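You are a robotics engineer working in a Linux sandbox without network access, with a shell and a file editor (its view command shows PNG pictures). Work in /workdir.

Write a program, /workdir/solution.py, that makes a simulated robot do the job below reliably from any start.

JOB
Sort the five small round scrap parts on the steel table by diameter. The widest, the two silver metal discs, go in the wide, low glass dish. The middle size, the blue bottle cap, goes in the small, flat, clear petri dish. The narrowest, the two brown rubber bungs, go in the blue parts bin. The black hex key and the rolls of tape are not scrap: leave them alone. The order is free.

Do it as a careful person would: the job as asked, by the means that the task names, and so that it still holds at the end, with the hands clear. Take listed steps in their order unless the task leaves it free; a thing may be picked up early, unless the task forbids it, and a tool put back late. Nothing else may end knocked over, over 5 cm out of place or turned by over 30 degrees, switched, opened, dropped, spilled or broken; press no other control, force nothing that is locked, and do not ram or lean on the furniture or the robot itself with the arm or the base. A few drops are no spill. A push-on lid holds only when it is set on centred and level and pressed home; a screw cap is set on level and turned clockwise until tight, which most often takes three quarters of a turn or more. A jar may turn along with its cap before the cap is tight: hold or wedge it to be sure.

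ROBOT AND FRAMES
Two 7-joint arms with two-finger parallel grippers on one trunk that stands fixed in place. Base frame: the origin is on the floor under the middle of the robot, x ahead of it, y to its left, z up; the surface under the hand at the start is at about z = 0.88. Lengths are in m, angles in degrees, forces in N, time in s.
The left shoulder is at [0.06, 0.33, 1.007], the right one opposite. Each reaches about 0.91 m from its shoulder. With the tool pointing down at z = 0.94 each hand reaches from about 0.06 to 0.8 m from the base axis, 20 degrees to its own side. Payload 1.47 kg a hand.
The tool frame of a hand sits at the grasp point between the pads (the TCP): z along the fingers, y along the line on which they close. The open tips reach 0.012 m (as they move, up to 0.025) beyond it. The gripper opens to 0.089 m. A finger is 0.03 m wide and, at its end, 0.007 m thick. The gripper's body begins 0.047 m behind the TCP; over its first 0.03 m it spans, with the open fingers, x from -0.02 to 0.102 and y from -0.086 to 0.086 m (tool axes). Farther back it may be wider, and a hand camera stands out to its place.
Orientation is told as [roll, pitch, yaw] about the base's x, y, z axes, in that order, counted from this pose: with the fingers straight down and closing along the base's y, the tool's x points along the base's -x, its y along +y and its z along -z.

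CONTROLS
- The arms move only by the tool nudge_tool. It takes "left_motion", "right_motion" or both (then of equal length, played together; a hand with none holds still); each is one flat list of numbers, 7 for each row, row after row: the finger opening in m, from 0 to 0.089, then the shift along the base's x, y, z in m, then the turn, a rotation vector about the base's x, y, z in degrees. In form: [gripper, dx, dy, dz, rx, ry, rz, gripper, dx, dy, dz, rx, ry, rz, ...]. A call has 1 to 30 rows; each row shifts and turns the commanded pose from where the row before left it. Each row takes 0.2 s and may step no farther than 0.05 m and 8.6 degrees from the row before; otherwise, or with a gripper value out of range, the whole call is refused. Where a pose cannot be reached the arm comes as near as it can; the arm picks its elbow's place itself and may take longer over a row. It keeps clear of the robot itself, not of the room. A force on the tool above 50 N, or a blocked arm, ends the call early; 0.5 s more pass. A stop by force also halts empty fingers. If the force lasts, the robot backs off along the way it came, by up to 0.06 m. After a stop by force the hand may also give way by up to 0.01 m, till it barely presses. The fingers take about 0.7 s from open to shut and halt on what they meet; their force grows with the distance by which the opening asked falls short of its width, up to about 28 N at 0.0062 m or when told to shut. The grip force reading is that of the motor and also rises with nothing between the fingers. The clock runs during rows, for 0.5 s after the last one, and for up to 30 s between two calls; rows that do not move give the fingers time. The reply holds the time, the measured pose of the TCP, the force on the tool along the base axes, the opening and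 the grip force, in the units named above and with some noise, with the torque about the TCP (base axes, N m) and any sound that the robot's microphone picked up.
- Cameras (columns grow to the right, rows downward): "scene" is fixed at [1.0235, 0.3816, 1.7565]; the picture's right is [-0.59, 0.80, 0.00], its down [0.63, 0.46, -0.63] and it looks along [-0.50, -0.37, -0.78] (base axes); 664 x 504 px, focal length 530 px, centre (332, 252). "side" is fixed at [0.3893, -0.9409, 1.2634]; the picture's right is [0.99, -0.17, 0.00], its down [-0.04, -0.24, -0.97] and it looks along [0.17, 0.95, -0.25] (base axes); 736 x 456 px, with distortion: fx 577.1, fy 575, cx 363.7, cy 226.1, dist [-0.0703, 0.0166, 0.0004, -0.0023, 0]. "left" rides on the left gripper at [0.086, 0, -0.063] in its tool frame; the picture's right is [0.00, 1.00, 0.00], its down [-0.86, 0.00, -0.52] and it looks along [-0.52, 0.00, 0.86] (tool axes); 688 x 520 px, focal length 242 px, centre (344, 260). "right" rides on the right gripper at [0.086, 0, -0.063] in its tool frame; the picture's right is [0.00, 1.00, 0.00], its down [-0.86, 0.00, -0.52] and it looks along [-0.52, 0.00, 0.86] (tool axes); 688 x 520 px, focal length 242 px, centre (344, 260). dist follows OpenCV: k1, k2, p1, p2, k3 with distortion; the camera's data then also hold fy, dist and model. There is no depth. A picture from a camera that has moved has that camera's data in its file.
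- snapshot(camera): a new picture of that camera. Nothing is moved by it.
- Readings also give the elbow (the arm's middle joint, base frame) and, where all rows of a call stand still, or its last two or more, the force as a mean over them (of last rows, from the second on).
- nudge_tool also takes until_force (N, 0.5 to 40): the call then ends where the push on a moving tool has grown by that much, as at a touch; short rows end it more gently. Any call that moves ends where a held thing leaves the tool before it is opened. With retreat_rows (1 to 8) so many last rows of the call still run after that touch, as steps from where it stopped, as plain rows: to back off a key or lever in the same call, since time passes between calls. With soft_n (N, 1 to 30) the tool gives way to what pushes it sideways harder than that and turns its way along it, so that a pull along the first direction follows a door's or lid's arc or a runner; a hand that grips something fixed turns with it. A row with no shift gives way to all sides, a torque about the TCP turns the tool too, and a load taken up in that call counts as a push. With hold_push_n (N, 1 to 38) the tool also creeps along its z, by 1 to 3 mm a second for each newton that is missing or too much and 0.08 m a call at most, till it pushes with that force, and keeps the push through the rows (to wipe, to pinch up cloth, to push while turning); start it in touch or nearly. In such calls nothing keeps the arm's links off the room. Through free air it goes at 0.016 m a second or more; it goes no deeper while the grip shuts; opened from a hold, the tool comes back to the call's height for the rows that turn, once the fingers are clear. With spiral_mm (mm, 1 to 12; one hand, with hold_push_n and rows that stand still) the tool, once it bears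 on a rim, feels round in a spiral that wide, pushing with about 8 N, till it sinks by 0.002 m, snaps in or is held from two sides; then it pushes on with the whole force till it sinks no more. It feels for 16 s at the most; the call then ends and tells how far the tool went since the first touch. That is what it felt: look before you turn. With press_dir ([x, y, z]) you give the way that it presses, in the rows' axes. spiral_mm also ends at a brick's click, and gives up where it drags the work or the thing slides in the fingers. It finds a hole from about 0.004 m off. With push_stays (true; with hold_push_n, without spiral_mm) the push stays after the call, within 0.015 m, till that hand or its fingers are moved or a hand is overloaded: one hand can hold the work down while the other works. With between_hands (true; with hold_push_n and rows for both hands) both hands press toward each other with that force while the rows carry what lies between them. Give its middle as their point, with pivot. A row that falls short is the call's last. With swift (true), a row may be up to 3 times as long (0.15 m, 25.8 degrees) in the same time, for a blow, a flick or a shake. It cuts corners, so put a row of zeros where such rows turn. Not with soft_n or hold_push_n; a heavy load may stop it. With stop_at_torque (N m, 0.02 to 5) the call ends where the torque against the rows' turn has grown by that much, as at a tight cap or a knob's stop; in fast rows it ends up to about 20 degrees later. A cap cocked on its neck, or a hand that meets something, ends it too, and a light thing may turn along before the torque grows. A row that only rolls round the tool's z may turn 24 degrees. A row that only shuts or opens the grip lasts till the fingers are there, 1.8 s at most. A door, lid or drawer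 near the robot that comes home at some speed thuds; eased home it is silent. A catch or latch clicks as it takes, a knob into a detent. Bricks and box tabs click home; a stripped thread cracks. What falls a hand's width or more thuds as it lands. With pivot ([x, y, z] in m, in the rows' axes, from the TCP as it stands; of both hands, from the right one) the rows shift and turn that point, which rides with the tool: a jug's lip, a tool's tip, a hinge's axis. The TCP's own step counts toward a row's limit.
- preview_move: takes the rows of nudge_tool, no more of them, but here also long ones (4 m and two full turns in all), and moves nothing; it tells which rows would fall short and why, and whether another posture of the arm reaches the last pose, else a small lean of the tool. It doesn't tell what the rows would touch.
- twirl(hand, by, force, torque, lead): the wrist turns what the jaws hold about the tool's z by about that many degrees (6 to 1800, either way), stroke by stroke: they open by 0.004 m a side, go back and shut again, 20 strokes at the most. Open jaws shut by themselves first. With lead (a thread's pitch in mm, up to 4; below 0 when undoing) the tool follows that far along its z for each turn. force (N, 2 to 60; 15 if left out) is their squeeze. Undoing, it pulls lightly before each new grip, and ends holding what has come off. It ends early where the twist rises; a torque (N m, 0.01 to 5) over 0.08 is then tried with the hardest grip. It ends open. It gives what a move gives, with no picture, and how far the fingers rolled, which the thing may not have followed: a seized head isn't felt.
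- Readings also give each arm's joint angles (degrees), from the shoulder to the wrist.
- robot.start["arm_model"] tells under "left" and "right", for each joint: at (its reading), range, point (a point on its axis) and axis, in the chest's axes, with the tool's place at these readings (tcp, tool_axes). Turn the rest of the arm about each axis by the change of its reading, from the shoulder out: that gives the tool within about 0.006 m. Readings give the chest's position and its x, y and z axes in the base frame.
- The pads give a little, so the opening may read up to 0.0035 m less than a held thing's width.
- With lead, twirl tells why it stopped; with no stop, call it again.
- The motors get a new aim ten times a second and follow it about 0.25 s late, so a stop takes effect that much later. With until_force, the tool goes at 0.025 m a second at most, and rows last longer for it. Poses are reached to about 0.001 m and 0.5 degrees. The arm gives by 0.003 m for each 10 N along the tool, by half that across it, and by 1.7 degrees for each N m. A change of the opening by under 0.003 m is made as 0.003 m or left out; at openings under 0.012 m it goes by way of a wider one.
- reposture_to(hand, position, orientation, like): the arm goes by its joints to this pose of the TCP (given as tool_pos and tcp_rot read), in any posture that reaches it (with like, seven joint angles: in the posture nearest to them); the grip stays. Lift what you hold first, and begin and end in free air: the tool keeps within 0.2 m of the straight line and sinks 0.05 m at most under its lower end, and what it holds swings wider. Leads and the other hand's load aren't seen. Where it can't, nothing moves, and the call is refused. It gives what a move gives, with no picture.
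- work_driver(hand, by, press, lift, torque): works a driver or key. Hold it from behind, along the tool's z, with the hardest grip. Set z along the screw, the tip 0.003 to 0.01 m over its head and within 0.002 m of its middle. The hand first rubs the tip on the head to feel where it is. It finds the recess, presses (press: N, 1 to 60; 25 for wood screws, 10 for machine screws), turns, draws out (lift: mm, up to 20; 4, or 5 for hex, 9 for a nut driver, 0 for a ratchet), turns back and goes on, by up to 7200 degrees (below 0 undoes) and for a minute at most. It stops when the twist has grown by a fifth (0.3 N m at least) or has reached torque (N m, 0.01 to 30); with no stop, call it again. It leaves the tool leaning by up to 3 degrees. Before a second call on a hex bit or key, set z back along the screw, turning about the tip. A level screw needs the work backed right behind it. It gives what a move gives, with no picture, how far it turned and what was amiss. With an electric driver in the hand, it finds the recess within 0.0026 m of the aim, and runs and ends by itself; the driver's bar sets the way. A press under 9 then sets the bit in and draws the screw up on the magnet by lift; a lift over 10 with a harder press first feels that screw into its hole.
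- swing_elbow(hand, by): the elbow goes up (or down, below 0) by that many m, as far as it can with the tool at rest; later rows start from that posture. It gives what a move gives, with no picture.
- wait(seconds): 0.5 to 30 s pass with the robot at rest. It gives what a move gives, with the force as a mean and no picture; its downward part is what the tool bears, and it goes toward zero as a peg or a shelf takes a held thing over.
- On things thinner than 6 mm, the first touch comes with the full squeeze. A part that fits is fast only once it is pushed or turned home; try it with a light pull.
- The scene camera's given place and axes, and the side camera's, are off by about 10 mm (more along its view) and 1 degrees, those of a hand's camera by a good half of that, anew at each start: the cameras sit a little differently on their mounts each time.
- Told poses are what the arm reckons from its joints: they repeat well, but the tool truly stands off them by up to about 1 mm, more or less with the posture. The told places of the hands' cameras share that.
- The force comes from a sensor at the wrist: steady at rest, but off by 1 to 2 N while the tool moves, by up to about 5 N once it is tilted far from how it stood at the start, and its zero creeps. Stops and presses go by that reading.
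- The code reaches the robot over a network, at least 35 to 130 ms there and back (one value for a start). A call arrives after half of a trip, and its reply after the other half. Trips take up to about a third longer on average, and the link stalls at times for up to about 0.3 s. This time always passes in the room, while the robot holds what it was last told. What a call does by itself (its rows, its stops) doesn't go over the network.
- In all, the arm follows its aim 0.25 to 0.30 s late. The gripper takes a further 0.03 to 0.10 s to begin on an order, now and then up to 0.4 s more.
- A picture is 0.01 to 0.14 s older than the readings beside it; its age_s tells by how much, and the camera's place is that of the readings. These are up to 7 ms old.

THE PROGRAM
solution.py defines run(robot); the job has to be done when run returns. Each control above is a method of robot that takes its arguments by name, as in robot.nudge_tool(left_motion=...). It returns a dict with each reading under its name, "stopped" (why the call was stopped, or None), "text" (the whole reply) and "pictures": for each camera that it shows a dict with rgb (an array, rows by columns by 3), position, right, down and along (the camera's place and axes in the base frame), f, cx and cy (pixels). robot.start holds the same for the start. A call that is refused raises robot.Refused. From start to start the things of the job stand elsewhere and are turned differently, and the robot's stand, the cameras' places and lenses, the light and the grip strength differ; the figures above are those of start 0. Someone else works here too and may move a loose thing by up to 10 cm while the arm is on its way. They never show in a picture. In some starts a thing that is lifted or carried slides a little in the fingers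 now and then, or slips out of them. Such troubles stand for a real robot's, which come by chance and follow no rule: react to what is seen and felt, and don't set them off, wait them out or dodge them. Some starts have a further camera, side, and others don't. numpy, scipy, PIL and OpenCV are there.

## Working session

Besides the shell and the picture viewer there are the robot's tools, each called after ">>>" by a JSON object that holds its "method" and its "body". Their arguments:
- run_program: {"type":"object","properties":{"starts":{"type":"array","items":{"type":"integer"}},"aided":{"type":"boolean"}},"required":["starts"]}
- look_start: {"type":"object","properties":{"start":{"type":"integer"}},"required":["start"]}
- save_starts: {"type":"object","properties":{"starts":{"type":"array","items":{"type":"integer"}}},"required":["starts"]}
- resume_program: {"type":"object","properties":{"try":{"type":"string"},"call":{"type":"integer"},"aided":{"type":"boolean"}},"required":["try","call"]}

Start 0 reads:
time: 0.0
left_tool_pos: [0.3539, 0.168, 1.2324]
left_tcp_rot: [0.0, 0.0, 0.1]
left_wrist_force: [0.0, 0.0, 0.0]
left_wrist_torque: [0.0, 0.0, 0.0]
left_finger_gap: 0.0889
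left_finger_force: 0.0
left_joint angles: [76.1, -23.4, -31.2, 90.4, -12.6, 109.5, -137.1]
left_elbow: [0.0678, 0.4089, 1.294]
right_tool_pos: [0.3691, -0.13, 1.2467]
right_tcp_rot: [0.0, 0.0, 0.1]
right_wrist_force: [0.0, 0.0, 0.0]
right_wrist_torque: [0.0, 0.0, 0.0]
right_finger_gap: 0.0889
right_finger_force: 0.1
right_joint angles: [54.3, -11.6, -17.0, 81.1, -3.6, 109.9, -143.7]
right_elbow: [0.0672, -0.347, 1.3039]
chest position: [0.0, 0.0001, 1.007]
chest axes: [[1.0, 0.0004, 0.0], [-0.0004, 1.0, 0.0], [0.0, 0.0, 1.0]]
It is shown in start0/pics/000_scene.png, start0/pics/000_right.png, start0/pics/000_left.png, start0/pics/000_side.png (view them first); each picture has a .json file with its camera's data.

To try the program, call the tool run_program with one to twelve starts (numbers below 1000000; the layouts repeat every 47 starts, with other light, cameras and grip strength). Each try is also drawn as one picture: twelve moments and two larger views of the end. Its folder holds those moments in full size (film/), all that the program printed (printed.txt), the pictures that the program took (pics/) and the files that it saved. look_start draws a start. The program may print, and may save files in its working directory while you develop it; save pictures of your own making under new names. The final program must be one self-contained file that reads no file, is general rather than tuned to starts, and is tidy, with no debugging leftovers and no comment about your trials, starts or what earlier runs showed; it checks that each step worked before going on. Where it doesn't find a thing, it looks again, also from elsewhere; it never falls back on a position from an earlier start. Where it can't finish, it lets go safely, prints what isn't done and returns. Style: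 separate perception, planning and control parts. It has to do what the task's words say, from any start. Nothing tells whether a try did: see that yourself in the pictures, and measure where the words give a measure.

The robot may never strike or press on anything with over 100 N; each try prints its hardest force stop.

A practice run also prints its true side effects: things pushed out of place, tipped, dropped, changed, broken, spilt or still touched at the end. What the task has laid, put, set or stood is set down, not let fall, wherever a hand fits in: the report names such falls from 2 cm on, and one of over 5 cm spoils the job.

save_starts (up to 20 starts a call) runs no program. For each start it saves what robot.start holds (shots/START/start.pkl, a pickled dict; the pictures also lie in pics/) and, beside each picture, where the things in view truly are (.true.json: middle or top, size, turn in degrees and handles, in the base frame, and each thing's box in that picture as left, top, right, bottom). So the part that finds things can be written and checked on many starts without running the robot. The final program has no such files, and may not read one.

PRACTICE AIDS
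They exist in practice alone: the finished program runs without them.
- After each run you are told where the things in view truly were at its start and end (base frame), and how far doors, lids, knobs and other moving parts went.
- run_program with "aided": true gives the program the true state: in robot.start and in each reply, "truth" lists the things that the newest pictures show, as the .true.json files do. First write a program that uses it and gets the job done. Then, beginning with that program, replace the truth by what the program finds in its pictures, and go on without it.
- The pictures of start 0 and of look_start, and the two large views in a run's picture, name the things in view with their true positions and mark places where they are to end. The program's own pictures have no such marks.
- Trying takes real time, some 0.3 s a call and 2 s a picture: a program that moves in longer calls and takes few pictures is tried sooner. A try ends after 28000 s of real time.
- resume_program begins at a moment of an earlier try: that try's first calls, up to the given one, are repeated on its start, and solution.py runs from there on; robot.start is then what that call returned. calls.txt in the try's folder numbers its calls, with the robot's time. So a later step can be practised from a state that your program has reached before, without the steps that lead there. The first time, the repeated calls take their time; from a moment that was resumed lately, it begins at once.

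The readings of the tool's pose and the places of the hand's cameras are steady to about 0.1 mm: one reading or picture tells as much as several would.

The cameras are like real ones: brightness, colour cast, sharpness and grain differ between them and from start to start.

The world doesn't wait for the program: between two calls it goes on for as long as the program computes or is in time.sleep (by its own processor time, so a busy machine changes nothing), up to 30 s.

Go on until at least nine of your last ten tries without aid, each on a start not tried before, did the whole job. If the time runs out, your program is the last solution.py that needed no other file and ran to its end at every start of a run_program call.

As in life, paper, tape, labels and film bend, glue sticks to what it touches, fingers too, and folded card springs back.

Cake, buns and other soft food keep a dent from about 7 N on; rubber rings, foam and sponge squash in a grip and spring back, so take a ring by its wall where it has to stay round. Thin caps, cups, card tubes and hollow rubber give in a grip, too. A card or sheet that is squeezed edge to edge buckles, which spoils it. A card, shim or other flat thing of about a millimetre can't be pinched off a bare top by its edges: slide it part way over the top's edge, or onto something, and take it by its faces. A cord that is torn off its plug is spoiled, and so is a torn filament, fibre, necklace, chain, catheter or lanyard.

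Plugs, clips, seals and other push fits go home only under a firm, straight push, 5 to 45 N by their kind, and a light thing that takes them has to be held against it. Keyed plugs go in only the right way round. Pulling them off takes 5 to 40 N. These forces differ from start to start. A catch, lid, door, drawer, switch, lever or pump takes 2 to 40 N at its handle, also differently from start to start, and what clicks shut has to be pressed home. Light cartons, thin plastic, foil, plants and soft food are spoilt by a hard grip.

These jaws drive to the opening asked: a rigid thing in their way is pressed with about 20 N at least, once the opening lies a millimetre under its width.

```bash
cd /workdir; ls -laR . | head -50; cat start0/pics/*.json; python3 -c "import cv2, scipy, numpy; print(cv2.__version__, scipy.__version__, numpy.__version__)"; nproc; free -g; pip list 2>/dev/null
```

```text
.:
total 16
drwxr-xr-x  4 agent agent 4096 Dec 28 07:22 .
drwxr-xr-x 22 root  root  4096 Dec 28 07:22 ..
drwxr-xr-x  2 agent agent 4096 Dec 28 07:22 pics
drwxr-xr-x  3 agent agent 4096 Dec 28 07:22 start0

./pics:
total 8
drwxr-xr-x 2 agent agent 4096 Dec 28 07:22 .
drwxr-xr-x 4 agent agent 4096 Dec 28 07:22 ..

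./start0:
total 12
drwxr-xr-x 3 agent agent 4096 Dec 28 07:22 .
drwxr-xr-x 4 agent agent 4096 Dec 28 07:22 ..
drwxr-xr-x 2 agent agent 4096 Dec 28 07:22 pics

./start0/pics:
total 1956
drwxr-xr-x 2 agent agent   4096 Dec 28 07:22 .
drwxr-xr-x 3 agent agent   4096 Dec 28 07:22 ..
-rw-r--r-- 1 agent agent    193 Jan  1  1970 000_left.json
-rw-r--r-- 1 agent agent 560587 Jan  1  1970 000_left.png
-rw-r--r-- 1 agent agent    195 Jan  1  1970 000_right.json
-rw-r--r-- 1 agent agent 435278 Jan  1  1970 000_right.png
-rw-r--r-- 1 agent agent    197 Jan  1  1970 000_scene.json
-rw-r--r-- 1 agent agent 473289 Jan  1  1970 000_scene.png
-rw-r--r-- 1 agent agent    278 Jan  1  1970 000_side.json
-rw-r--r-- 1 agent agent 500332 Jan  1  1970 000_side.png
{"position": [0.268, 0.1681, 1.2964], "right": [-0.002, 1.0, 0.0004], "down": [0.8569, 0.0015, 0.5156], "along": [0.5156, 0.0014, -0.8569], "f": 242.2, "cx": 344.0, "cy": 260.0, "age_s": 0.034}{"position": [0.2826, -0.1295, 1.3097], "right": [-0.0024, 1.0, 0.0003], "down": [0.8563, 0.002, 0.5164], "along": [0.5164, 0.0015, -0.8563], "f": 242.2, "cx": 344.0, "cy": 260.0, "age_s": 0.017}{"position": [1.0235, 0.3816, 1.7565], "right": [-0.595, 0.8037, 0.0], "down": [0.6258, 0.4632, -0.6275], "along": [-0.5044, -0.3734, -0.7786], "f": 530.5, "cx": 332.0, "cy": 252.0, "age_s": 0.038}{"position": [0.3893, -0.9409, 1.2634], "right": [0.9851, -0.1719, 0.0], "down": [-0.0427, -0.2449, -0.9686], "along": [0.1665, 0.9542, -0.2486], "f": 577.1, "cx": 363.7, "cy": 226.1, "fy": 575.0, "dist": [-0.0703, 0.0166, 0.0004, -0.0023, 0], "model": "radial", "age_s": 0.045}4.12.0 1.16.1 2.3.5
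2
               total        used        free      shared  buff/cache   available
Mem:               3           0           3           0           0           3
Swap:              0           0           0
```

View /workdir/start0/pics/000_scene.png

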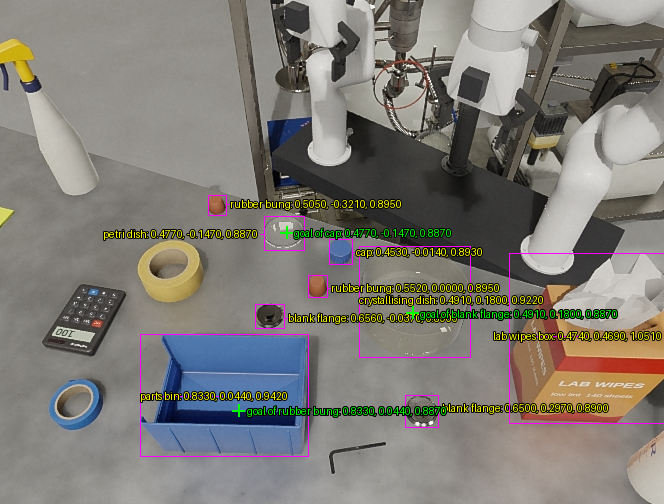

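View /workdir/start0/pics/000_right.png

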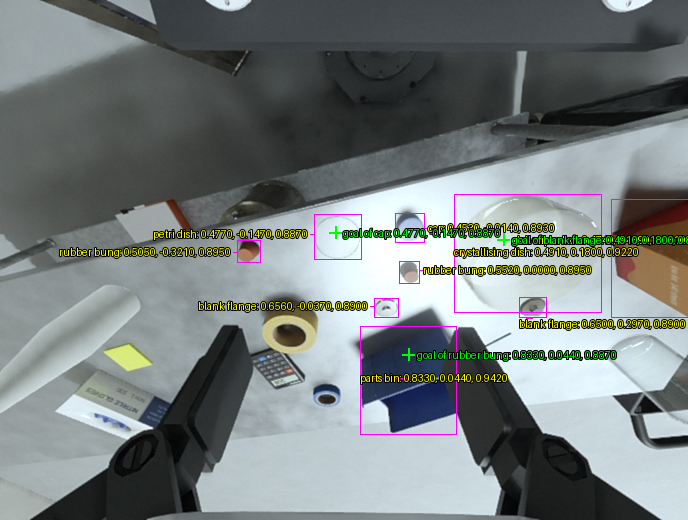

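View /workdir/start0/pics/000_left.png

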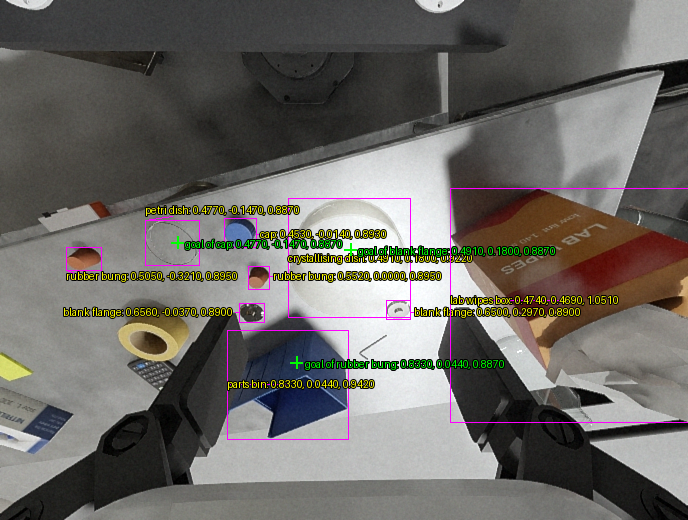

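View /workdir/start0/pics/000_side.png

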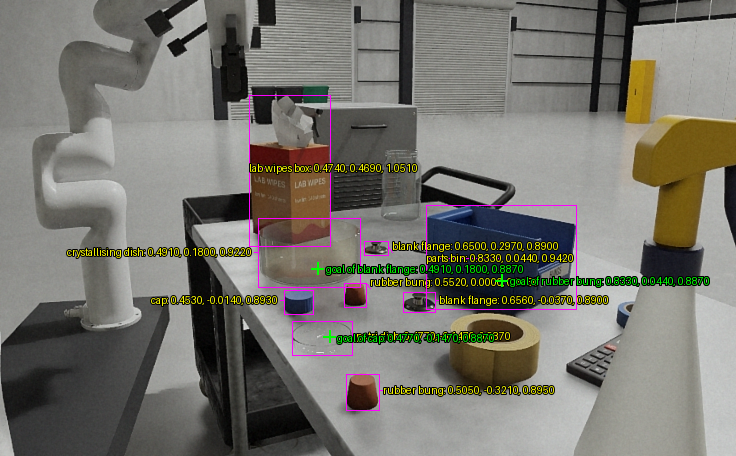

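>>> {"method": "save_starts", "body": {"starts": [0,1,2,3,4,5,6,7,8,9,10,11,12,13,14,15,16,17,18,19]}}

```text
shots/0: start.pkl, pics/000_scene.true.json, pics/000_right.true.json, pics/000_left.true.json, pics/000_side.true.json
shots/1: start.pkl, pics/000_scene.true.json, pics/000_right.true.json, pics/000_left.true.json, pics/000_side.true.json
shots/2: start.pkl, pics/000_scene.true.json, pics/000_right.true.json, pics/000_left.true.json, pics/000_side.true.json
shots/3: start.pkl, pics/000_scene.true.json, pics/000_right.true.json, pics/000_left.true.json, pics/000_side.true.json
shots/4: start.pkl, pics/000_scene.true.json, pics/000_right.true.json, pics/000_left.true.json, pics/000_side.true.json
shots/5: start.pkl, pics/000_scene.true.json, pics/000_right.true.json, pics/000_left.true.json, pics/000_side.true.json
shots/6: start.pkl, pics/000_scene.true.json, pics/000_right.true.json, pics/000_left.true.json, pics/000_side.true.json
shots/7: start.pkl, pics/000_scene.true.json, pics/000_right.true.json, pics/000_left.true.json, pics/000_side.true.json
shots/8: start.pkl, pics/000_scene.true.json, pics/000_right.true.json, pics/000_left.true.json, pics/000_side.true.json
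shots/9: start.pkl, pics/000_scene.true.json, pics/000_right.true.json, pics/000_left.true.json, pics/000_side.true.json
shots/10: start.pkl, pics/000_scene.true.json, pics/000_right.true.json, pics/000_left.true.json, pics/000_side.true.json
shots/11: start.pkl, pics/000_scene.true.json, pics/000_right.true.json, pics/000_left.true.json, pics/000_side.true.json
shots/12: start.pkl, pics/000_scene.true.json, pics/000_right.true.json, pics/000_left.true.json, pics/000_side.true.json
shots/13: start.pkl, pics/000_scene.true.json, pics/000_right.true.json, pics/000_left.true.json, pics/000_side.true.json
shots/14: start.pkl, pics/000_scene.true.json, pics/000_right.true.json, pics/000_left.true.json, pics/000_side.true.json
shots/15: start.pkl, pics/000_scene.true.json, pics/000_right.true.json, pics/000_left.true.json, pics/000_side.true.json
shots/16: start.pkl, pics/000_scene.true.json, pics/000_right.true.json, pics/000_left.true.json, pics/000_side.true.json
shots/17: start.pkl, pics/000_scene.true.json, pics/000_right.true.json, pics/000_left.true.json, pics/000_side.true.json
shots/18: start.pkl, pics/000_scene.true.json, pics/000_right.true.json, pics/000_left.true.json, pics/000_side.true.json
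shots/19: start.pkl, pics/000_scene.true.json, pics/000_right.true.json, pics/000_left.true.json, pics/000_side.true.json
```

```bash
cd /workdir; ls -R shots/0; cat shots/0/pics/000_scene.true.json; python3 -c "
import pickle
d=pickle.load(open('shots/0/start.pkl','rb'))
for k,v in d.items():
    if k=='pictures':
        for c,p in v.items(): print(c,{a:(b if a!='rgb' else b.shape) for a,b in p.items()})
    else: print(k,repr(v))
"; df -h /workdir
```

```text
shots/0:
pics
start.pkl

shots/0/pics:
000_left.json
000_left.png
000_left.true.json
000_right.json
000_right.png
000_right.true.json
000_scene.json
000_scene.png
000_scene.true.json
000_side.json
000_side.png
000_side.true.json
{"time_s": 0.0, "things": [{"name": "blank flange", "centre": [0.65, 0.297, 0.89], "size": [0.055, 0.055, 0.02], "yaw": -45.0, "tilt": 0, "foot_top_z": [0.88, 0.9], "box": [405, 395, 438, 427]}, {"name": "crystallising dish", "centre": [0.491, 0.18, 0.922], "size": [0.2, 0.2, 0.085], "yaw": -45.0, "tilt": 0, "foot_top_z": [0.88, 0.965], "box": [359, 246, 470, 357]}, {"name": "blank flange", "centre": [0.656, -0.037, 0.89], "size": [0.055, 0.055, 0.02], "yaw": -118.0, "tilt": 0, "foot_top_z": [0.88, 0.9], "box": [255, 304, 284, 328]}, {"name": "cap", "centre": [0.453, -0.014, 0.893], "size": [0.047, 0.047, 0.026], "yaw": -45.0, "tilt": 0, "foot_top_z": [0.88, 0.906], "box": [329, 239, 352, 264]}, {"name": "petri dish", "centre": [0.477, -0.147, 0.887], "size": [0.088, 0.088, 0.014], "yaw": -99.0, "tilt": 0, "foot_top_z": [0.88, 0.894], "box": [264, 216, 304, 250]}, {"name": "rubber bung", "centre": [0.552, 0.0, 0.895], "size": [0.039, 0.039, 0.031], "yaw": -45.0, "tilt": 0, "foot_top_z": [0.88, 0.911], "box": [308, 275, 327, 297]}, {"name": "parts bin", "centre": [0.833, 0.044, 0.942], "size":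 [0.15, 0.235, 0.125], "yaw": 35.0, "tilt": 0, "foot_top_z": [0.88, 1.005], "handles": [[0.898, -0.05, 0.945]], "box": [140, 334, 308, 456]}, {"name": "rubber bung", "centre": [0.505, -0.321, 0.895], "size": [0.039, 0.039, 0.031], "yaw": -32.0, "tilt": 0, "foot_top_z": [0.88, 0.911], "box": [208, 195, 226, 215]}, {"name": "lab wipes box", "centre": [0.474, 0.469, 1.051], "size": [0.173, 0.12, 0.343], "yaw": -56.0, "tilt": 0, "foot_top_z": [0.88, 1.223], "box": [509, 253, 664, 423]}]}stopped None
text 'time: 0.0\nleft_tool_pos: [0.3539, 0.168, 1.2324]\nleft_tcp_rot: [0.0, 0.0, 0.1]\nleft_wrist_force: [0.0, 0.0, 0.0]\nleft_wrist_torque: [0.0, 0.0, 0.0]\nleft_finger_gap: 0.0889\nleft_finger_force: 0.0\nleft_joint angles: [76.1, -23.4, -31.2, 90.4, -12.6, 109.5, -137.1]\nleft_elbow: [0.0678, 0.4089, 1.294]\nright_tool_pos: [0.3691, -0.13, 1.2467]\nright_tcp_rot: [0.0, 0.0, 0.1]\nright_wrist_force: [0.0, 0.0, 0.0]\nright_wrist_torque: [0.0, 0.0, 0.0]\nright_finger_gap: 0.0889\nright_finger_force: 0.1\nright_joint angles: [54.3, -11.6, -17.0, 81.1, -3.6, 109.9, -143.7]\nright_elbow: [0.0672, -0.347, 1.3039]\nchest position: [0.0, 0.0001, 1.007]\nchest axes: [[1.0, 0.0004, 0.0], [-0.0004, 1.0, 0.0], [0.0, 0.0, 1.0]]'
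time 0.0
left_tool_pos [0.3539, 0.168, 1.2324]
left_tcp_rot [0.0, 0.0, 0.1]
left_wrist_force [0.0, 0.0, 0.0]
left_wrist_torque [0.0, 0.0, 0.0]
left_finger_gap 0.0889
left_finger_force 0.0
left_joint angles [76.1, -23.4, -31.2, 90.4, -12.6, 109.5, -137.1]
left_elbow [0.0678, 0.4089, 1.294]
right_tool_pos [0.3691, -0.13, 1.2467]
right_tcp_rot [0.0, 0.0, 0.1]
right_wrist_force [0.0, 0.0, 0.0]
right_wrist_torque [0.0, 0.0, 0.0]
right_finger_gap 0.0889
right_finger_force 0.1
right_joint angles [54.3, -11.6, -17.0, 81.1, -3.6, 109.9, -143.7]
right_elbow [0.0672, -0.347, 1.3039]
chest position [0.0, 0.0001, 1.007]
chest axes [[1.0, 0.0004, 0.0], [-0.0004, 1.0, 0.0], [0.0, 0.0, 1.0]]
scene {'position': array([1.0235, 0.3816, 1.7565]), 'right': array([-0.595 ,  0.8037,  0.    ]), 'down': array([ 0.6258,  0.4632, -0.6275]), 'along': array([-0.5044, -0.3734, -0.7786]), 'f': 530.5, 'cx': 332.0, 'cy': 252.0, 'age_s': 0.038, 'rgb': (504, 664, 3)}
right {'position': array([ 0.2826, -0.1295,  1.3097]), 'right': array([-2.4e-03,  1.0e+00,  3.0e-04]), 'down': array([0.8563, 0.002 , 0.5164]), 'along': array([ 0.5164,  0.0015, -0.8563]), 'f': 242.2, 'cx': 344.0, 'cy': 260.0, 'age_s': 0.017, 'rgb': (520, 688, 3)}
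left {'position': array([0.268 , 0.1681, 1.2964]), 'right': array([-2.e-03,  1.e+00,  4.e-04]), 'down': array([0.8569, 0.0015, 0.5156]), 'along': array([ 0.5156,  0.0014, -0.8569]), 'f': 242.2, 'cx': 344.0, 'cy': 260.0, 'age_s': 0.034, 'rgb': (520, 688, 3)}
side {'position': array([ 0.3893, -0.9409,  1.2634]), 'right': array([ 0.9851, -0.1719,  0.    ]), 'down': array([-0.0427, -0.2449, -0.9686]), 'along': array([ 0.1665,  0.9542, -0.2486]), 'f': 577.1, 'cx': 363.7, 'cy': 226.1, 'fy': 575.0, 'dist': array([-0.0703,  0.0166,  0.0004, -0.0023,  0.    ]), 'model': 'radial', 'age_s': 0.045, 'rgb': (456, 736, 3)}
arm_model {'left': {'at': [76.14, -23.39, -31.2, 90.38, -12.59, 109.5, -137.14], 'range': [[-175.0, 175.0], [-116.0, 118.0], [-175.0, 175.0], [-3.0, 181.0], [-175.0, 175.0], [-95.0, 178.0], [-175.0, 175.0]], 'point': [[0.06, 0.33, 0.0], [0.06, 0.33, 0.0], [0.0321, 0.4429, 0.2689], [0.0684, 0.4094, 0.2868], [0.2983, 0.2195, 0.4722], [0.2983, 0.2195, 0.4722], [0.354, 0.1679, 0.3752]], 'axis': [[0.0, 0.0, -1.0], [0.9709, 0.2396, 0.0], [0.0951, -0.3854, -0.9179], [0.7165, 0.6666, -0.2056], [-0.6917, 0.6406, -0.3334], [0.6795, 0.7337, -0.0002], [0.0005, -0.0002, 1.0]], 'slides': [False, False, False, False, False, False, False], 'tcp': [0.354, 0.1679, 0.2254], 'tool_axes': [[-1.0, -0.0009, 0.0005], [-0.0009, 1.0, 0.0002], [-0.0005, 0.0002, -1.0]]}, 'right': {'at': [54.32, -11.59, -17.03, 81.13, -3.61, 109.92, -143.68], 'range': [[-175.0, 175.0], [-116.0, 118.0], [-175.0, 175.0], [-3.0, 181.0], [-175.0, 175.0], [-95.0, 178.0], [-175.0, 175.0]], 'point': [[0.06, -0.33, 0.0], [0.06, -0.33, 0.0], [0.0257, -0.3778, 0.287], [0.0668, -0.3468, 0.2971], [0.3077, -0.1753, 0.4866], [0.3077, -0.1753, 0.4866], [0.3689, -0.1302, 0.3896]], 'axis': [[0.0, 0.0, 1.0], [-0.8123, 0.5832, 0.0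], [-0.1172, -0.1632, 0.9796], [-0.6094, 0.7907, 0.0588], [0.7567, 0.5579, 0.3409], [-0.5933, 0.805, -0.0003], [0.0004, -0.0001, -1.0]], 'slides': [False, False, False, False, False, False, False], 'tcp': [0.3689, -0.1302, 0.2398], 'tool_axes': [[-1.0, -0.0013, -0.0004], [-0.0013, 1.0, -0.0001], [0.0004, -0.0001, -1.0]]}}
Filesystem      Size  Used Avail Use% Mounted on
/dev/vda        252G  1.5G   80G   2% /
```

```bash
cd /workdir; mkdir -p dev view; cat > dev/common.py <<'E'
import pickle, json, glob, os, numpy as np, cv2
def load(s):
    d=pickle.load(open(f'/workdir/shots/{s}/start.pkl','rb'))
    return d
def truth(s):
    out={}
    for f in sorted(glob.glob(f'/workdir/shots/{s}/pics/*.true.json')):
        for t in json.load(open(f))['things']:
            out[(t['name'],tuple(t['centre']))]=t
    return list(out.values())
def starts(): return sorted(int(x) for x in os.listdir('/workdir/shots'))
def save(name,rgb): cv2.imwrite('/workdir/view/'+name, cv2.cvtColor(np.ascontiguousarray(rgb),cv2.COLOR_RGB2BGR))
def grid(ims,cols):
    h=max(i.shape[0] for i in ims); w=max(i.shape[1] for i in ims)
    rows=(len(ims)+cols-1)//cols
    out=np.zeros((rows*h,cols*w,3),np.uint8)
    for k,i in enumerate(ims):
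        if i.ndim==2: i=np.dstack([i]*3)
        out[(k//cols)*h:(k//cols)*h+i.shape[0],(k%cols)*w:(k%cols)*w+i.shape[1]]=i
    return out
def label(im,t,p=(5,20),s=.6):
    im=np.ascontiguousarray(im).copy()
    cv2.putText(im,t,p,cv2.FONT_HERSHEY_SIMPLEX,s,(0,0,0),3); cv2.putText(im,t,p,cv2.FONT_HERSHEY_SIMPLEX,s,(255,255,0),1); return im
E
cd dev; python3 -c "
from common import *
for s in starts():
    d=load(s); print('==',s,list(d['pictures']),d['left_tool_pos'],d['right_tool_pos'],d['left_tcp_rot'],d['pictures']['scene']['position'],d['pictures']['scene']['rgb'].shape,d['pictures']['scene']['f'],d['pictures']['left']['f'],d['pictures']['left']['rgb'].shape,d['chest position'])
    for t in sorted(truth(s),key=lambda t:t['name']): print('   ',t['name'],t['centre'],t['size'],t['yaw'],t['tilt'],t['foot_top_z'])
for k in range(0,20,6):
    save(f'scene{k}.png',grid([label(load(s)['pictures']['scene']['rgb'],str(s)) for s in range(k,min(k+6,20))],3))
"
```

```text
== 0 ['scene', 'right', 'left', 'side'] [0.3539, 0.168, 1.2324] [0.3691, -0.13, 1.2467] [0.0, 0.0, 0.1] [1.0235 0.3816 1.7565] (504, 664, 3) 530.5 242.2 (520, 688, 3) [0.0, 0.0001, 1.007]
    blank flange [0.65, 0.297, 0.89] [0.055, 0.055, 0.02] -45.0 0 [0.88, 0.9]
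    blank flange [0.656, -0.037, 0.89] [0.055, 0.055, 0.02] -118.0 0 [0.88, 0.9]
    cap [0.453, -0.014, 0.893] [0.047, 0.047, 0.026] -45.0 0 [0.88, 0.906]
    crystallising dish [0.491, 0.18, 0.922] [0.2, 0.2, 0.085] -45.0 0 [0.88, 0.965]
    lab wipes box [0.474, 0.469, 1.051] [0.173, 0.12, 0.343] -56.0 0 [0.88, 1.223]
    parts bin [0.833, 0.044, 0.942] [0.15, 0.235, 0.125] 35.0 0 [0.88, 1.005]
    petri dish [0.477, -0.147, 0.887] [0.088, 0.088, 0.014] -99.0 0 [0.88, 0.894]
    rubber bung [0.552, 0.0, 0.895] [0.039, 0.039, 0.031] -45.0 0 [0.88, 0.911]
    rubber bung [0.505, -0.321, 0.895] [0.039, 0.039, 0.031] -32.0 0 [0.88, 0.911]
== 1 ['scene', 'right', 'left', 'side'] [0.3203, -0.0013, 1.1959] [0.3739, -0.5128, 1.2514] [0.0, 0.0, 0.0] [ 1.1918 -0.3323  1.6654] (504, 664, 3) 559.1 242.2 (520, 688, 3) [-0.0, 0.0, 1.007]
    blank flange [0.67, -0.3, 0.89] [0.055, 0.055, 0.02] -90.0 0 [0.88, 0.9]
    blank flange [0.59, -0.4, 0.89] [0.055, 0.055, 0.02] -90.0 0 [0.88, 0.9]
    cap [0.31, -0.38, 0.893] [0.047, 0.047, 0.026] -90.0 0 [0.88, 0.906]
    crystallising dish [0.475, -0.27, 0.922] [0.2, 0.2, 0.085] -90.0 0 [0.88, 0.965]
    lab wipes box [0.667, -0.054, 1.051] [0.173, 0.12, 0.343] -101.0 0 [0.88, 1.223]
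    masking tape roll [0.315, -0.725, 0.904] [0.12, 0.12, 0.048] -90.0 0 [0.88, 0.928]
    parts bin [0.628, -0.682, 0.942] [0.15, 0.235, 0.125] -104.0 0 [0.88, 1.005]
    petri dish [0.226, -0.482, 0.887] [0.088, 0.088, 0.014] -175.0 0 [0.88, 0.894]
    rubber bung [0.37, -0.404, 0.895] [0.039, 0.039, 0.031] -95.0 0 [0.88, 0.911]
    rubber bung [0.316, -0.587, 0.895] [0.039, 0.039, 0.031] -101.0 0 [0.88, 0.911]
== 2 ['scene', 'right', 'left', 'side'] [0.3045, 0.1012, 1.2818] [0.2838, -0.1489, 1.308] [0.0, 0.0, 0.1] [0.8136 0.3649 1.8034] (504, 664, 3) 521.8 242.2 (520, 688, 3) [0.0002, -0.0002, 1.0071]
    blank flange [0.686, 0.191, 0.89] [0.055, 0.055, 0.02] -45.0 0 [0.88, 0.9]
    blank flange [0.722, 0.029, 0.89] [0.055, 0.055, 0.02] -3.0 0 [0.88, 0.9]
    cap [0.488, -0.12, 0.893] [0.047, 0.047, 0.026] -45.0 0 [0.88, 0.906]
    crystallising dish [0.527, 0.074, 0.922] [0.2, 0.2, 0.085] -45.0 0 [0.88, 0.965]
    lab wipes box [0.51, 0.362, 1.051] [0.173, 0.12, 0.343] -56.0 0 [0.88, 1.223]
    parts bin [0.804, -0.125, 0.942] [0.15, 0.235, 0.125] -26.0 0 [0.88, 1.005]
    petri dish [0.621, -0.27, 0.887] [0.088, 0.088, 0.014] -78.0 0 [0.88, 0.894]
    rubber bung [0.632, -0.069, 0.895] [0.039, 0.039, 0.031] -92.0 0 [0.88, 0.911]
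    rubber bung [0.525, -0.344, 0.895] [0.039, 0.039, 0.031] 55.0 0 [0.88, 0.911]
== 3 ['scene', 'right', 'left', 'side'] [0.3007, 0.1108, 1.2851] [0.3275, -0.2155, 1.2437] [0.0, 0.0, 0.0] [1.1435 0.355  1.5708] (504, 664, 3) 594.3 242.2 (520, 688, 3) [-0.0001, -0.0, 1.007]
    blank flange [0.65, 0.227, 0.89] [0.055, 0.055, 0.02] -45.0 0 [0.88, 0.9]
    blank flange [0.665, 0.099, 0.89] [0.055, 0.055, 0.02] -45.0 0 [0.88, 0.9]
    cap [0.453, -0.085, 0.893] [0.047, 0.047, 0.026] -45.0 0 [0.88, 0.906]
    crystallising dish [0.491, 0.109, 0.922] [0.2, 0.2, 0.085] -45.0 0 [0.88, 0.965]
    lab wipes box [0.474, 0.398, 1.051] [0.173, 0.12, 0.343] -56.0 0 [0.88, 1.223]
    parts bin [0.811, -0.078, 0.942] [0.15, 0.235, 0.125] 56.0 0 [0.88, 1.005]
    petri dish [0.521, -0.185, 0.887] [0.088, 0.088, 0.014] -33.0 0 [0.88, 0.894]
    rubber bung [0.595, -0.252, 0.895] [0.039, 0.039, 0.031] 31.0 0 [0.88, 0.911]
    rubber bung [0.551, -0.348, 0.895] [0.039, 0.039, 0.031] -14.0 0 [0.88, 0.911]
== 4 ['scene', 'right', 'left', 'side'] [0.3383, 0.1967, 1.2711] [0.37, -0.128, 1.2418] [0.0, 0.0, 0.0] [ 1.112  -0.1851  1.7683] (504, 664, 3) 454.1 242.2 (520, 688, 3) [0.0001, -0.0, 1.0072]
    blank flange [0.65, 0.297, 0.89] [0.055, 0.055, 0.02] -45.0 0 [0.88, 0.9]
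    blank flange [0.665, 0.17, 0.89] [0.055, 0.055, 0.02] -45.0 0 [0.88, 0.9]
    cap [0.453, -0.014, 0.893] [0.047, 0.047, 0.026] -45.0 0 [0.88, 0.906]
    crystallising dish [0.491, 0.18, 0.922] [0.2, 0.2, 0.085] -45.0 0 [0.88, 0.965]
    lab wipes box [0.474, 0.469, 1.051] [0.173, 0.12, 0.343] -56.0 0 [0.88, 1.223]
    parts bin [0.835, 0.025, 0.942] [0.15, 0.235, 0.125] -10.0 0 [0.88, 1.005]
    petri dish [0.482, -0.116, 0.887] [0.088, 0.088, 0.014] 34.0 0 [0.88, 0.894]
    rubber bung [0.556, 0.045, 0.895] [0.039, 0.039, 0.031] -24.0 0 [0.88, 0.911]
    rubber bung [0.628, -0.169, 0.895] [0.039, 0.039, 0.031] -38.0 0 [0.88, 0.911]
== 5 ['scene', 'right', 'left', 'side'] [0.3623, 0.1483, 1.2217] [0.335, -0.2021, 1.2748] [0.0, 0.0, 0.0] [ 1.0895 -0.522   1.5423] (504, 664, 3) 613.8 242.2 (520, 688, 3) [0.0001, -0.0002, 1.007]
    blank flange [0.615, 0.262, 0.89] [0.055, 0.055, 0.02] -45.0 0 [0.88, 0.9]
    blank flange [0.838, 0.193, 0.89] [0.055, 0.055, 0.02] 16.0 0 [0.88, 0.9]
    cap [0.417, -0.049, 0.893] [0.047, 0.047, 0.026] -45.0 0 [0.88, 0.906]
    crystallising dish [0.53, 0.115, 0.922] [0.2, 0.2, 0.085] -146.0 0 [0.88, 0.965]
    lab wipes box [0.439, 0.433, 1.051] [0.173, 0.12, 0.343] -56.0 0 [0.88, 1.223]
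    parts bin [0.8, -0.084, 0.942] [0.15, 0.235, 0.125] -65.0 0 [0.88, 1.005]
    petri dish [0.461, -0.331, 0.887] [0.088, 0.088, 0.014] 125.0 0 [0.88, 0.894]
    rubber bung [0.404, -0.142, 0.895] [0.039, 0.039, 0.031] -10.0 0 [0.88, 0.911]
    rubber bung [0.474, -0.179, 0.895] [0.039, 0.039, 0.031] 77.0 0 [0.88, 0.911]
== 6 ['scene', 'right', 'left', 'side'] [0.2884, 0.1389, 1.3159] [0.3701, -0.1278, 1.2473] [0.0, 0.0, 0.0] [ 0.8714 -0.6853  1.6588] (504, 664, 3) 478.3 242.2 (520, 688, 3) [-0.0001, 0.0, 1.0071]
    blank flange [0.651, 0.226, 0.89] [0.055, 0.055, 0.02] -45.0 0 [0.88, 0.9]
    blank flange [0.832, 0.248, 0.89] [0.055, 0.055, 0.02] 161.0 0 [0.88, 0.9]
    cap [0.453, -0.085, 0.893] [0.047, 0.047, 0.026] -45.0 0 [0.88, 0.906]
    crystallising dish [0.43, 0.122, 0.922] [0.2, 0.2, 0.085] -140.0 0 [0.88, 0.965]
    lab wipes box [0.475, 0.398, 1.051] [0.173, 0.12, 0.343] -56.0 0 [0.88, 1.223]
    parts bin [0.891, -0.03, 0.942] [0.15, 0.235, 0.125] 142.0 0 [0.88, 1.005]
    petri dish [0.678, -0.128, 0.887] [0.088, 0.088, 0.014] 120.0 0 [0.88, 0.894]
    rubber bung [0.565, -0.028, 0.895] [0.039, 0.039, 0.031] 157.0 0 [0.88, 0.911]
    rubber bung [0.6, -0.427, 0.895] [0.039, 0.039, 0.031] 81.0 0 [0.88, 0.911]
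== 7 ['scene', 'right', 'left', 'side'] [0.3006, 0.1109, 1.2674] [0.2945, -0.1264, 1.2779] [0.0, 0.0, 0.0] [0.8404 0.4725 1.8068] (504, 664, 3) 590.9 242.2 (520, 688, 3) [-0.0001, -0.0002, 1.0071]
    blank flange [0.65, 0.227, 0.89] [0.055, 0.055, 0.02] -45.0 0 [0.88, 0.9]
    blank flange [0.659, 0.054, 0.89] [0.055, 0.055, 0.02] 25.0 0 [0.88, 0.9]
    cap [0.453, -0.085, 0.893] [0.047, 0.047, 0.026] -45.0 0 [0.88, 0.906]
    crystallising dish [0.491, 0.109, 0.922] [0.2, 0.2, 0.085] -45.0 0 [0.88, 0.965]
    lab wipes box [0.474, 0.398, 1.051] [0.173, 0.12, 0.343] -56.0 0 [0.88, 1.223]
    parts bin [0.851, 0.026, 0.942] [0.15, 0.235, 0.125] -34.0 0 [0.88, 1.005]
    petri dish [0.482, -0.208, 0.887] [0.088, 0.088, 0.014] 48.0 0 [0.88, 0.894]
    rubber bung [0.523, -0.052, 0.895] [0.039, 0.039, 0.031] -118.0 0 [0.88, 0.911]
    rubber bung [0.597, -0.222, 0.895] [0.039, 0.039, 0.031] -152.0 0 [0.88, 0.911]
== 8 ['scene', 'right', 'left', 'side'] [0.2829, 0.1507, 1.3099] [0.3668, -0.138, 1.1958] [0.0, 0.0, 0.0] [1.2365 0.782  1.8552] (504, 664, 3) 692.4 242.2 (520, 688, 3) [0.0002, 0.0002, 1.0072]
    blank flange [0.65, 0.297, 0.89] [0.055, 0.055, 0.02] -45.0 0 [0.88, 0.9]
    blank flange [0.694, 0.198, 0.89] [0.055, 0.055, 0.02] 15.0 0 [0.88, 0.9]
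    cap [0.453, -0.014, 0.893] [0.047, 0.047, 0.026] -45.0 0 [0.88, 0.906]
    crystallising dish [0.491, 0.18, 0.922] [0.2, 0.2, 0.085] -45.0 0 [0.88, 0.965]
    parts bin [0.875, 0.013, 0.942] [0.15, 0.235, 0.125] -159.0 0 [0.88, 1.005]
    petri dish [0.525, -0.101, 0.887] [0.088, 0.088, 0.014] -115.0 0 [0.88, 0.894]
    rubber bung [0.585, -0.022, 0.895] [0.039, 0.039, 0.031] 0.0 0 [0.88, 0.911]
    rubber bung [0.459, -0.247, 0.895] [0.039, 0.039, 0.031] 82.0 0 [0.88, 0.911]
== 9 ['scene', 'right', 'left', 'side'] [0.3182, -0.0348, 1.196] [0.2563, -0.2962, 1.2983] [0.0, -0.1, 0.0] [ 0.0358 -1.0848  1.7084] (504, 664, 3) 469.6 242.2 (520, 688, 3) [-0.0003, 0.0001, 1.0071]
    blank flange [0.62, -0.35, 0.89] [0.055, 0.055, 0.02] -90.0 0 [0.88, 0.9]
    blank flange [0.72, -0.57, 0.89] [0.055, 0.055, 0.02] -45.0 0 [0.88, 0.9]
    cap [0.26, -0.43, 0.893] [0.047, 0.047, 0.026] -90.0 0 [0.88, 0.906]
    crystallising dish [0.428, -0.341, 0.922] [0.2, 0.2, 0.085] -168.0 0 [0.88, 0.965]
    lab wipes box [0.617, -0.104, 1.051] [0.173, 0.12, 0.343] -101.0 0 [0.88, 1.223]
    parts bin [0.483, -0.654, 0.942] [0.15, 0.235, 0.125] -168.0 0 [0.88, 1.005]
    petri dish [0.294, -0.625, 0.887] [0.088, 0.088, 0.014] 14.0 0 [0.88, 0.894]
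    rubber bung [0.339, -0.524, 0.895] [0.039, 0.039, 0.031] 155.0 0 [0.88, 0.911]
    rubber bung [0.133, -0.855, 0.895] [0.039, 0.039, 0.031] -176.0 0 [0.88, 0.911]
== 10 ['scene', 'right', 'left', 'side'] [0.3802, 0.0969, 1.2276] [0.3546, -0.1655, 1.2655] [0.0, 0.0, 0.1] [ 0.7619 -0.6214  1.7816] (504, 664, 3) 563.5 242.2 (520, 688, 3) [0.0002, -0.0001, 1.0069]
    blank flange [0.65, 0.227, 0.89] [0.055, 0.055, 0.02] -45.0 0 [0.88, 0.9]
    blank flange [0.708, 0.143, 0.89] [0.055, 0.055, 0.02] -170.0 0 [0.88, 0.9]
    cap [0.453, -0.085, 0.893] [0.047, 0.047, 0.026] -45.0 0 [0.88, 0.906]
    crystallising dish [0.491, 0.109, 0.922] [0.2, 0.2, 0.085] -45.0 0 [0.88, 0.965]
    lab wipes box [0.474, 0.398, 1.051] [0.173, 0.12, 0.343] -56.0 0 [0.88, 1.223]
    parts bin [0.817, -0.142, 0.942] [0.15, 0.235, 0.125] 112.0 0 [0.88, 1.005]
    petri dish [0.514, -0.177, 0.887] [0.088, 0.088, 0.014] -64.0 0 [0.88, 0.894]
    rubber bung [0.605, 0.023, 0.895] [0.039, 0.039, 0.031] -13.0 0 [0.88, 0.911]
    rubber bung [0.59, -0.363, 0.895] [0.039, 0.039, 0.031] 62.0 0 [0.88, 0.911]
== 11 ['scene', 'right', 'left', 'side'] [0.4032, 0.5356, 1.2198] [0.3223, -0.2235, 1.2434] [0.0, 0.0, 0.0] [ 1.2346 -0.8148  1.9701] (504, 664, 3) 655.4 242.2 (520, 688, 3) [0.0, -0.0, 1.0072]
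    blank flange [0.686, 0.191, 0.89] [0.055, 0.055, 0.02] -45.0 0 [0.88, 0.9]
    blank flange [0.692, -0.14, 0.89] [0.055, 0.055, 0.02] -43.0 0 [0.88, 0.9]
    cap [0.488, -0.12, 0.893] [0.047, 0.047, 0.026] -45.0 0 [0.88, 0.906]
    crystallising dish [0.483, 0.09, 0.922] [0.2, 0.2, 0.085] -141.0 0 [0.88, 0.965]
    grey spray bottle [0.571, 0.537, 1.035] [0.101, 0.086, 0.309] -55.0 0 [0.88, 1.189]Traceback (most recent call last):
  File "<string>", line 5, in <module>
    for t in sorted(truth(s),key=lambda t:t['name']): print('   ',t['name'],t['centre'],t['size'],t['yaw'],t['tilt'],t['foot_top_z'])
                                                                                        ~^^^^^^^^
KeyError: 'size'
```

```bash
cd /workdir/dev; python3 -c "
from common import *
for s in starts()[11:]:
    d=load(s); print('==',s,list(d['pictures']),d['left_tool_pos'],d['right_tool_pos'],d['pictures']['scene']['position'],d['pictures']['scene']['f'])
    for t in sorted(truth(s),key=lambda t:t['name']): print('   ',t['name'],t['centre'],t.get('yaw'), t.get('size') if t['name'][:4] not in ('blan','cap','crys','part','petr','rubb') else '')
for k in range(0,20,6):
    save(f'scene{k}.png',grid([label(load(s)['pictures']['scene']['rgb'],str(s)) for s in range(k,min(k+6,20))],3))
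"
```

```text
== 11 ['scene', 'right', 'left', 'side'] [0.4032, 0.5356, 1.2198] [0.3223, -0.2235, 1.2434] [ 1.2346 -0.8148  1.9701] 655.4
    blank flange [0.686, 0.191, 0.89] -45.0 
    blank flange [0.692, -0.14, 0.89] -43.0 
    cap [0.488, -0.12, 0.893] -45.0 
    crystallising dish [0.483, 0.09, 0.922] -141.0 
    grey spray bottle [0.571, 0.537, 1.035] -55.0 [0.101, 0.086, 0.309]
    grey spray bottle trigger [0.588, 0.514, 1.135] None None
    lab wipes box [0.51, 0.363, 1.051] -56.0 [0.173, 0.12, 0.343]
    large glass jar [0.546, 0.749, 0.885] -45.0 [0.12, 0.114, 0.29]
    parts bin [0.825, -0.073, 0.942] 39.0 
    petri dish [0.557, -0.414, 0.887] -121.0 
    rubber bung [0.607, -0.095, 0.895] 102.0 
    rubber bung [0.657, -0.508, 0.895] 12.0 
== 12 ['scene', 'right', 'left', 'side'] [0.3045, 0.0999, 1.2945] [0.34, -0.1942, 1.2716] [1.1143 0.1172 1.8196] 445.6
    blank flange [0.65, 0.227, 0.89] -45.0 
    blank flange [0.891, 0.177, 0.89] 65.0 
    cap [0.453, -0.085, 0.893] -45.0 
    crystallising dish [0.431, 0.136, 0.922] -142.0 
    lab wipes box [0.474, 0.398, 1.051] -56.0 [0.173, 0.12, 0.343]
    parts bin [0.878, -0.102, 0.942] -34.0 
    petri dish [0.472, -0.219, 0.887] -37.0 
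    rubber bung [0.622, -0.133, 0.895] 146.0 
    rubber bung [0.726, -0.197, 0.895] -17.0 
== 13 ['scene', 'right', 'left', 'side'] [0.3547, 0.1657, 1.1965] [0.3537, -0.1684, 1.1961] [1.0294 0.3629 1.7812] 521.7
    blank flange [0.686, 0.262, 0.89] -45.0 
    blank flange [0.897, 0.116, 0.89] 180.0 
    cap [0.488, -0.049, 0.893] -45.0 
    crystallising dish [0.48, 0.176, 0.922] -139.0 
    lab wipes box [0.51, 0.433, 1.051] -56.0 [0.173, 0.12, 0.343]
    parts bin [0.735, -0.041, 0.942] -38.0 
    petri dish [0.507, -0.163, 0.887] -119.0 
    rubber bung [0.654, 0.076, 0.895] -86.0 
    rubber bung [0.525, -0.289, 0.895] 162.0 
== 14 ['scene', 'right', 'left', 'side'] [0.3084, 0.0856, 1.2756] [0.279, -0.1586, 1.3209] [1.294  0.1436 1.6397] 456.3
    blank flange [0.651, 0.226, 0.89] -45.0 
    blank flange [0.764, 0.109, 0.89] 29.0 
    cap [0.453, -0.085, 0.893] -45.0 
    crystallising dish [0.491, 0.109, 0.922] -45.0 
    lab wipes box [0.475, 0.398, 1.051] -56.0 [0.173, 0.12, 0.343]
    parts bin [0.858, -0.078, 0.942] 12.0 
    petri dish [0.556, -0.184, 0.887] 28.0 
    rubber bung [0.404, -0.033, 0.895] 121.0 
    rubber bung [0.612, -0.273, 0.895] -83.0 
== 15 ['scene', 'right', 'left', 'side'] [0.3195, -0.0262, 1.1959] [0.2738, -0.3733, 1.3072] [ 1.1309 -0.218   1.6593] 567.3
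    blank flange [0.67, -0.3, 0.89] -90.0 
    blank flange [0.666, -0.421, 0.89] -7.0 
    cap [0.31, -0.38, 0.893] -90.0 
    crystallising dish [0.475, -0.27, 0.922] -90.0 
    lab wipes box [0.667, -0.054, 1.051] -101.0 [0.173, 0.12, 0.343]
    parts bin [0.66, -0.587, 0.942] -108.0 
    petri dish [0.184, -0.587, 0.887] 51.0 
    rubber bung [0.435, -0.626, 0.895] 25.0 
    rubber bung [0.035, -0.739, 0.895] -151.0 
== 16 ['scene', 'right', 'left', 'side'] [0.3011, 0.1085, 1.2943] [0.338, -0.198, 1.2673] [ 0.6541 -0.9082  1.5486] 564.1
    blank flange [0.651, 0.226, 0.89] -45.0 
    blank flange [0.665, 0.099, 0.89] -45.0 
    cap [0.453, -0.085, 0.893] -45.0 
    crystallising dish [0.491, 0.109, 0.922] -45.0 
    lab wipes box [0.475, 0.398, 1.051] -56.0 [0.173, 0.12, 0.343]
    parts bin [0.781, -0.074, 0.942] -3.0 
    petri dish [0.474, -0.272, 0.887] -54.0 
    rubber bung [0.391, -0.042, 0.895] -158.0 
    rubber bung [0.495, -0.45, 0.895] -44.0 
== 17 ['scene', 'right', 'left', 'side'] [0.3584, 0.5969, 1.2213] [0.3668, -0.1361, 1.1957] [1.2047 0.2215 1.7985] 490.6
    blank flange [0.721, 0.227, 0.89] -45.0 
    blank flange [0.735, 0.099, 0.89] -45.0 
    cap [0.523, -0.085, 0.893] -45.0 
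    crystallising dish [0.562, 0.109, 0.922] -45.0 
    grey spray bottle [0.607, 0.573, 1.035] -55.0 [0.101, 0.086, 0.309]
    grey spray bottle trigger [0.623, 0.549, 1.135] None None
    lab wipes box [0.545, 0.398, 1.051] -56.0 [0.173, 0.12, 0.343]
    parts bin [0.875, -0.013, 0.942] -147.0 
    petri dish [0.632, -0.146, 0.887] -151.0 
    rubber bung [0.469, -0.053, 0.895] -57.0 
    rubber bung [0.838, -0.251, 0.895] -175.0 
== 18 ['scene', 'right', 'left', 'side'] [0.2317, 0.3157, 1.3208] [0.3155, 0.0499, 1.196] [0.8943 0.7371 1.8125] 481.9
    blank flange [0.35, 0.67, 0.89] 0.0 
    blank flange [0.533, 0.512, 0.89] -128.0 
    cap [0.43, 0.31, 0.893] 0.0 
    crystallising dish [0.32, 0.475, 0.922] 0.0 
    parts bin [0.698, 0.522, 0.942] 0.0 
    petri dish [0.611, 0.27, 0.887] -129.0 
    rubber bung [0.347, 0.314, 0.895] -124.0 
    rubber bung [0.864, 0.102, 0.895] -123.0 
== 19 ['scene', 'right', 'left', 'side'] [0.4, 0.5409, 1.2366] [0.3272, -0.3299, 1.2361] [1.0714 0.3644 1.838 ] 456.2
    blank flange [0.651, 0.156, 0.89] -45.0 
    blank flange [0.861, 0.083, 0.89] -48.0 
    cap [0.453, -0.156, 0.893] -45.0 
    crystallising dish [0.523, 0.066, 0.922] 139.0 
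    grey spray bottle [0.536, 0.502, 1.035] -55.0 [0.101, 0.086, 0.309]
    grey spray bottle trigger [0.553, 0.478, 1.135] None None
    lab wipes box [0.475, 0.327, 1.051] -56.0 [0.173, 0.12, 0.343]
    large glass jar [0.511, 0.714, 0.885] -45.0 [0.12, 0.114, 0.29]
    parts bin [0.805, -0.17, 0.942] 9.0 
    petri dish [0.477, -0.284, 0.887] -3.0 
    rubber bung [0.572, -0.125, 0.895] 153.0 
    rubber bung [0.58, -0.543, 0.895] 114.0 
```

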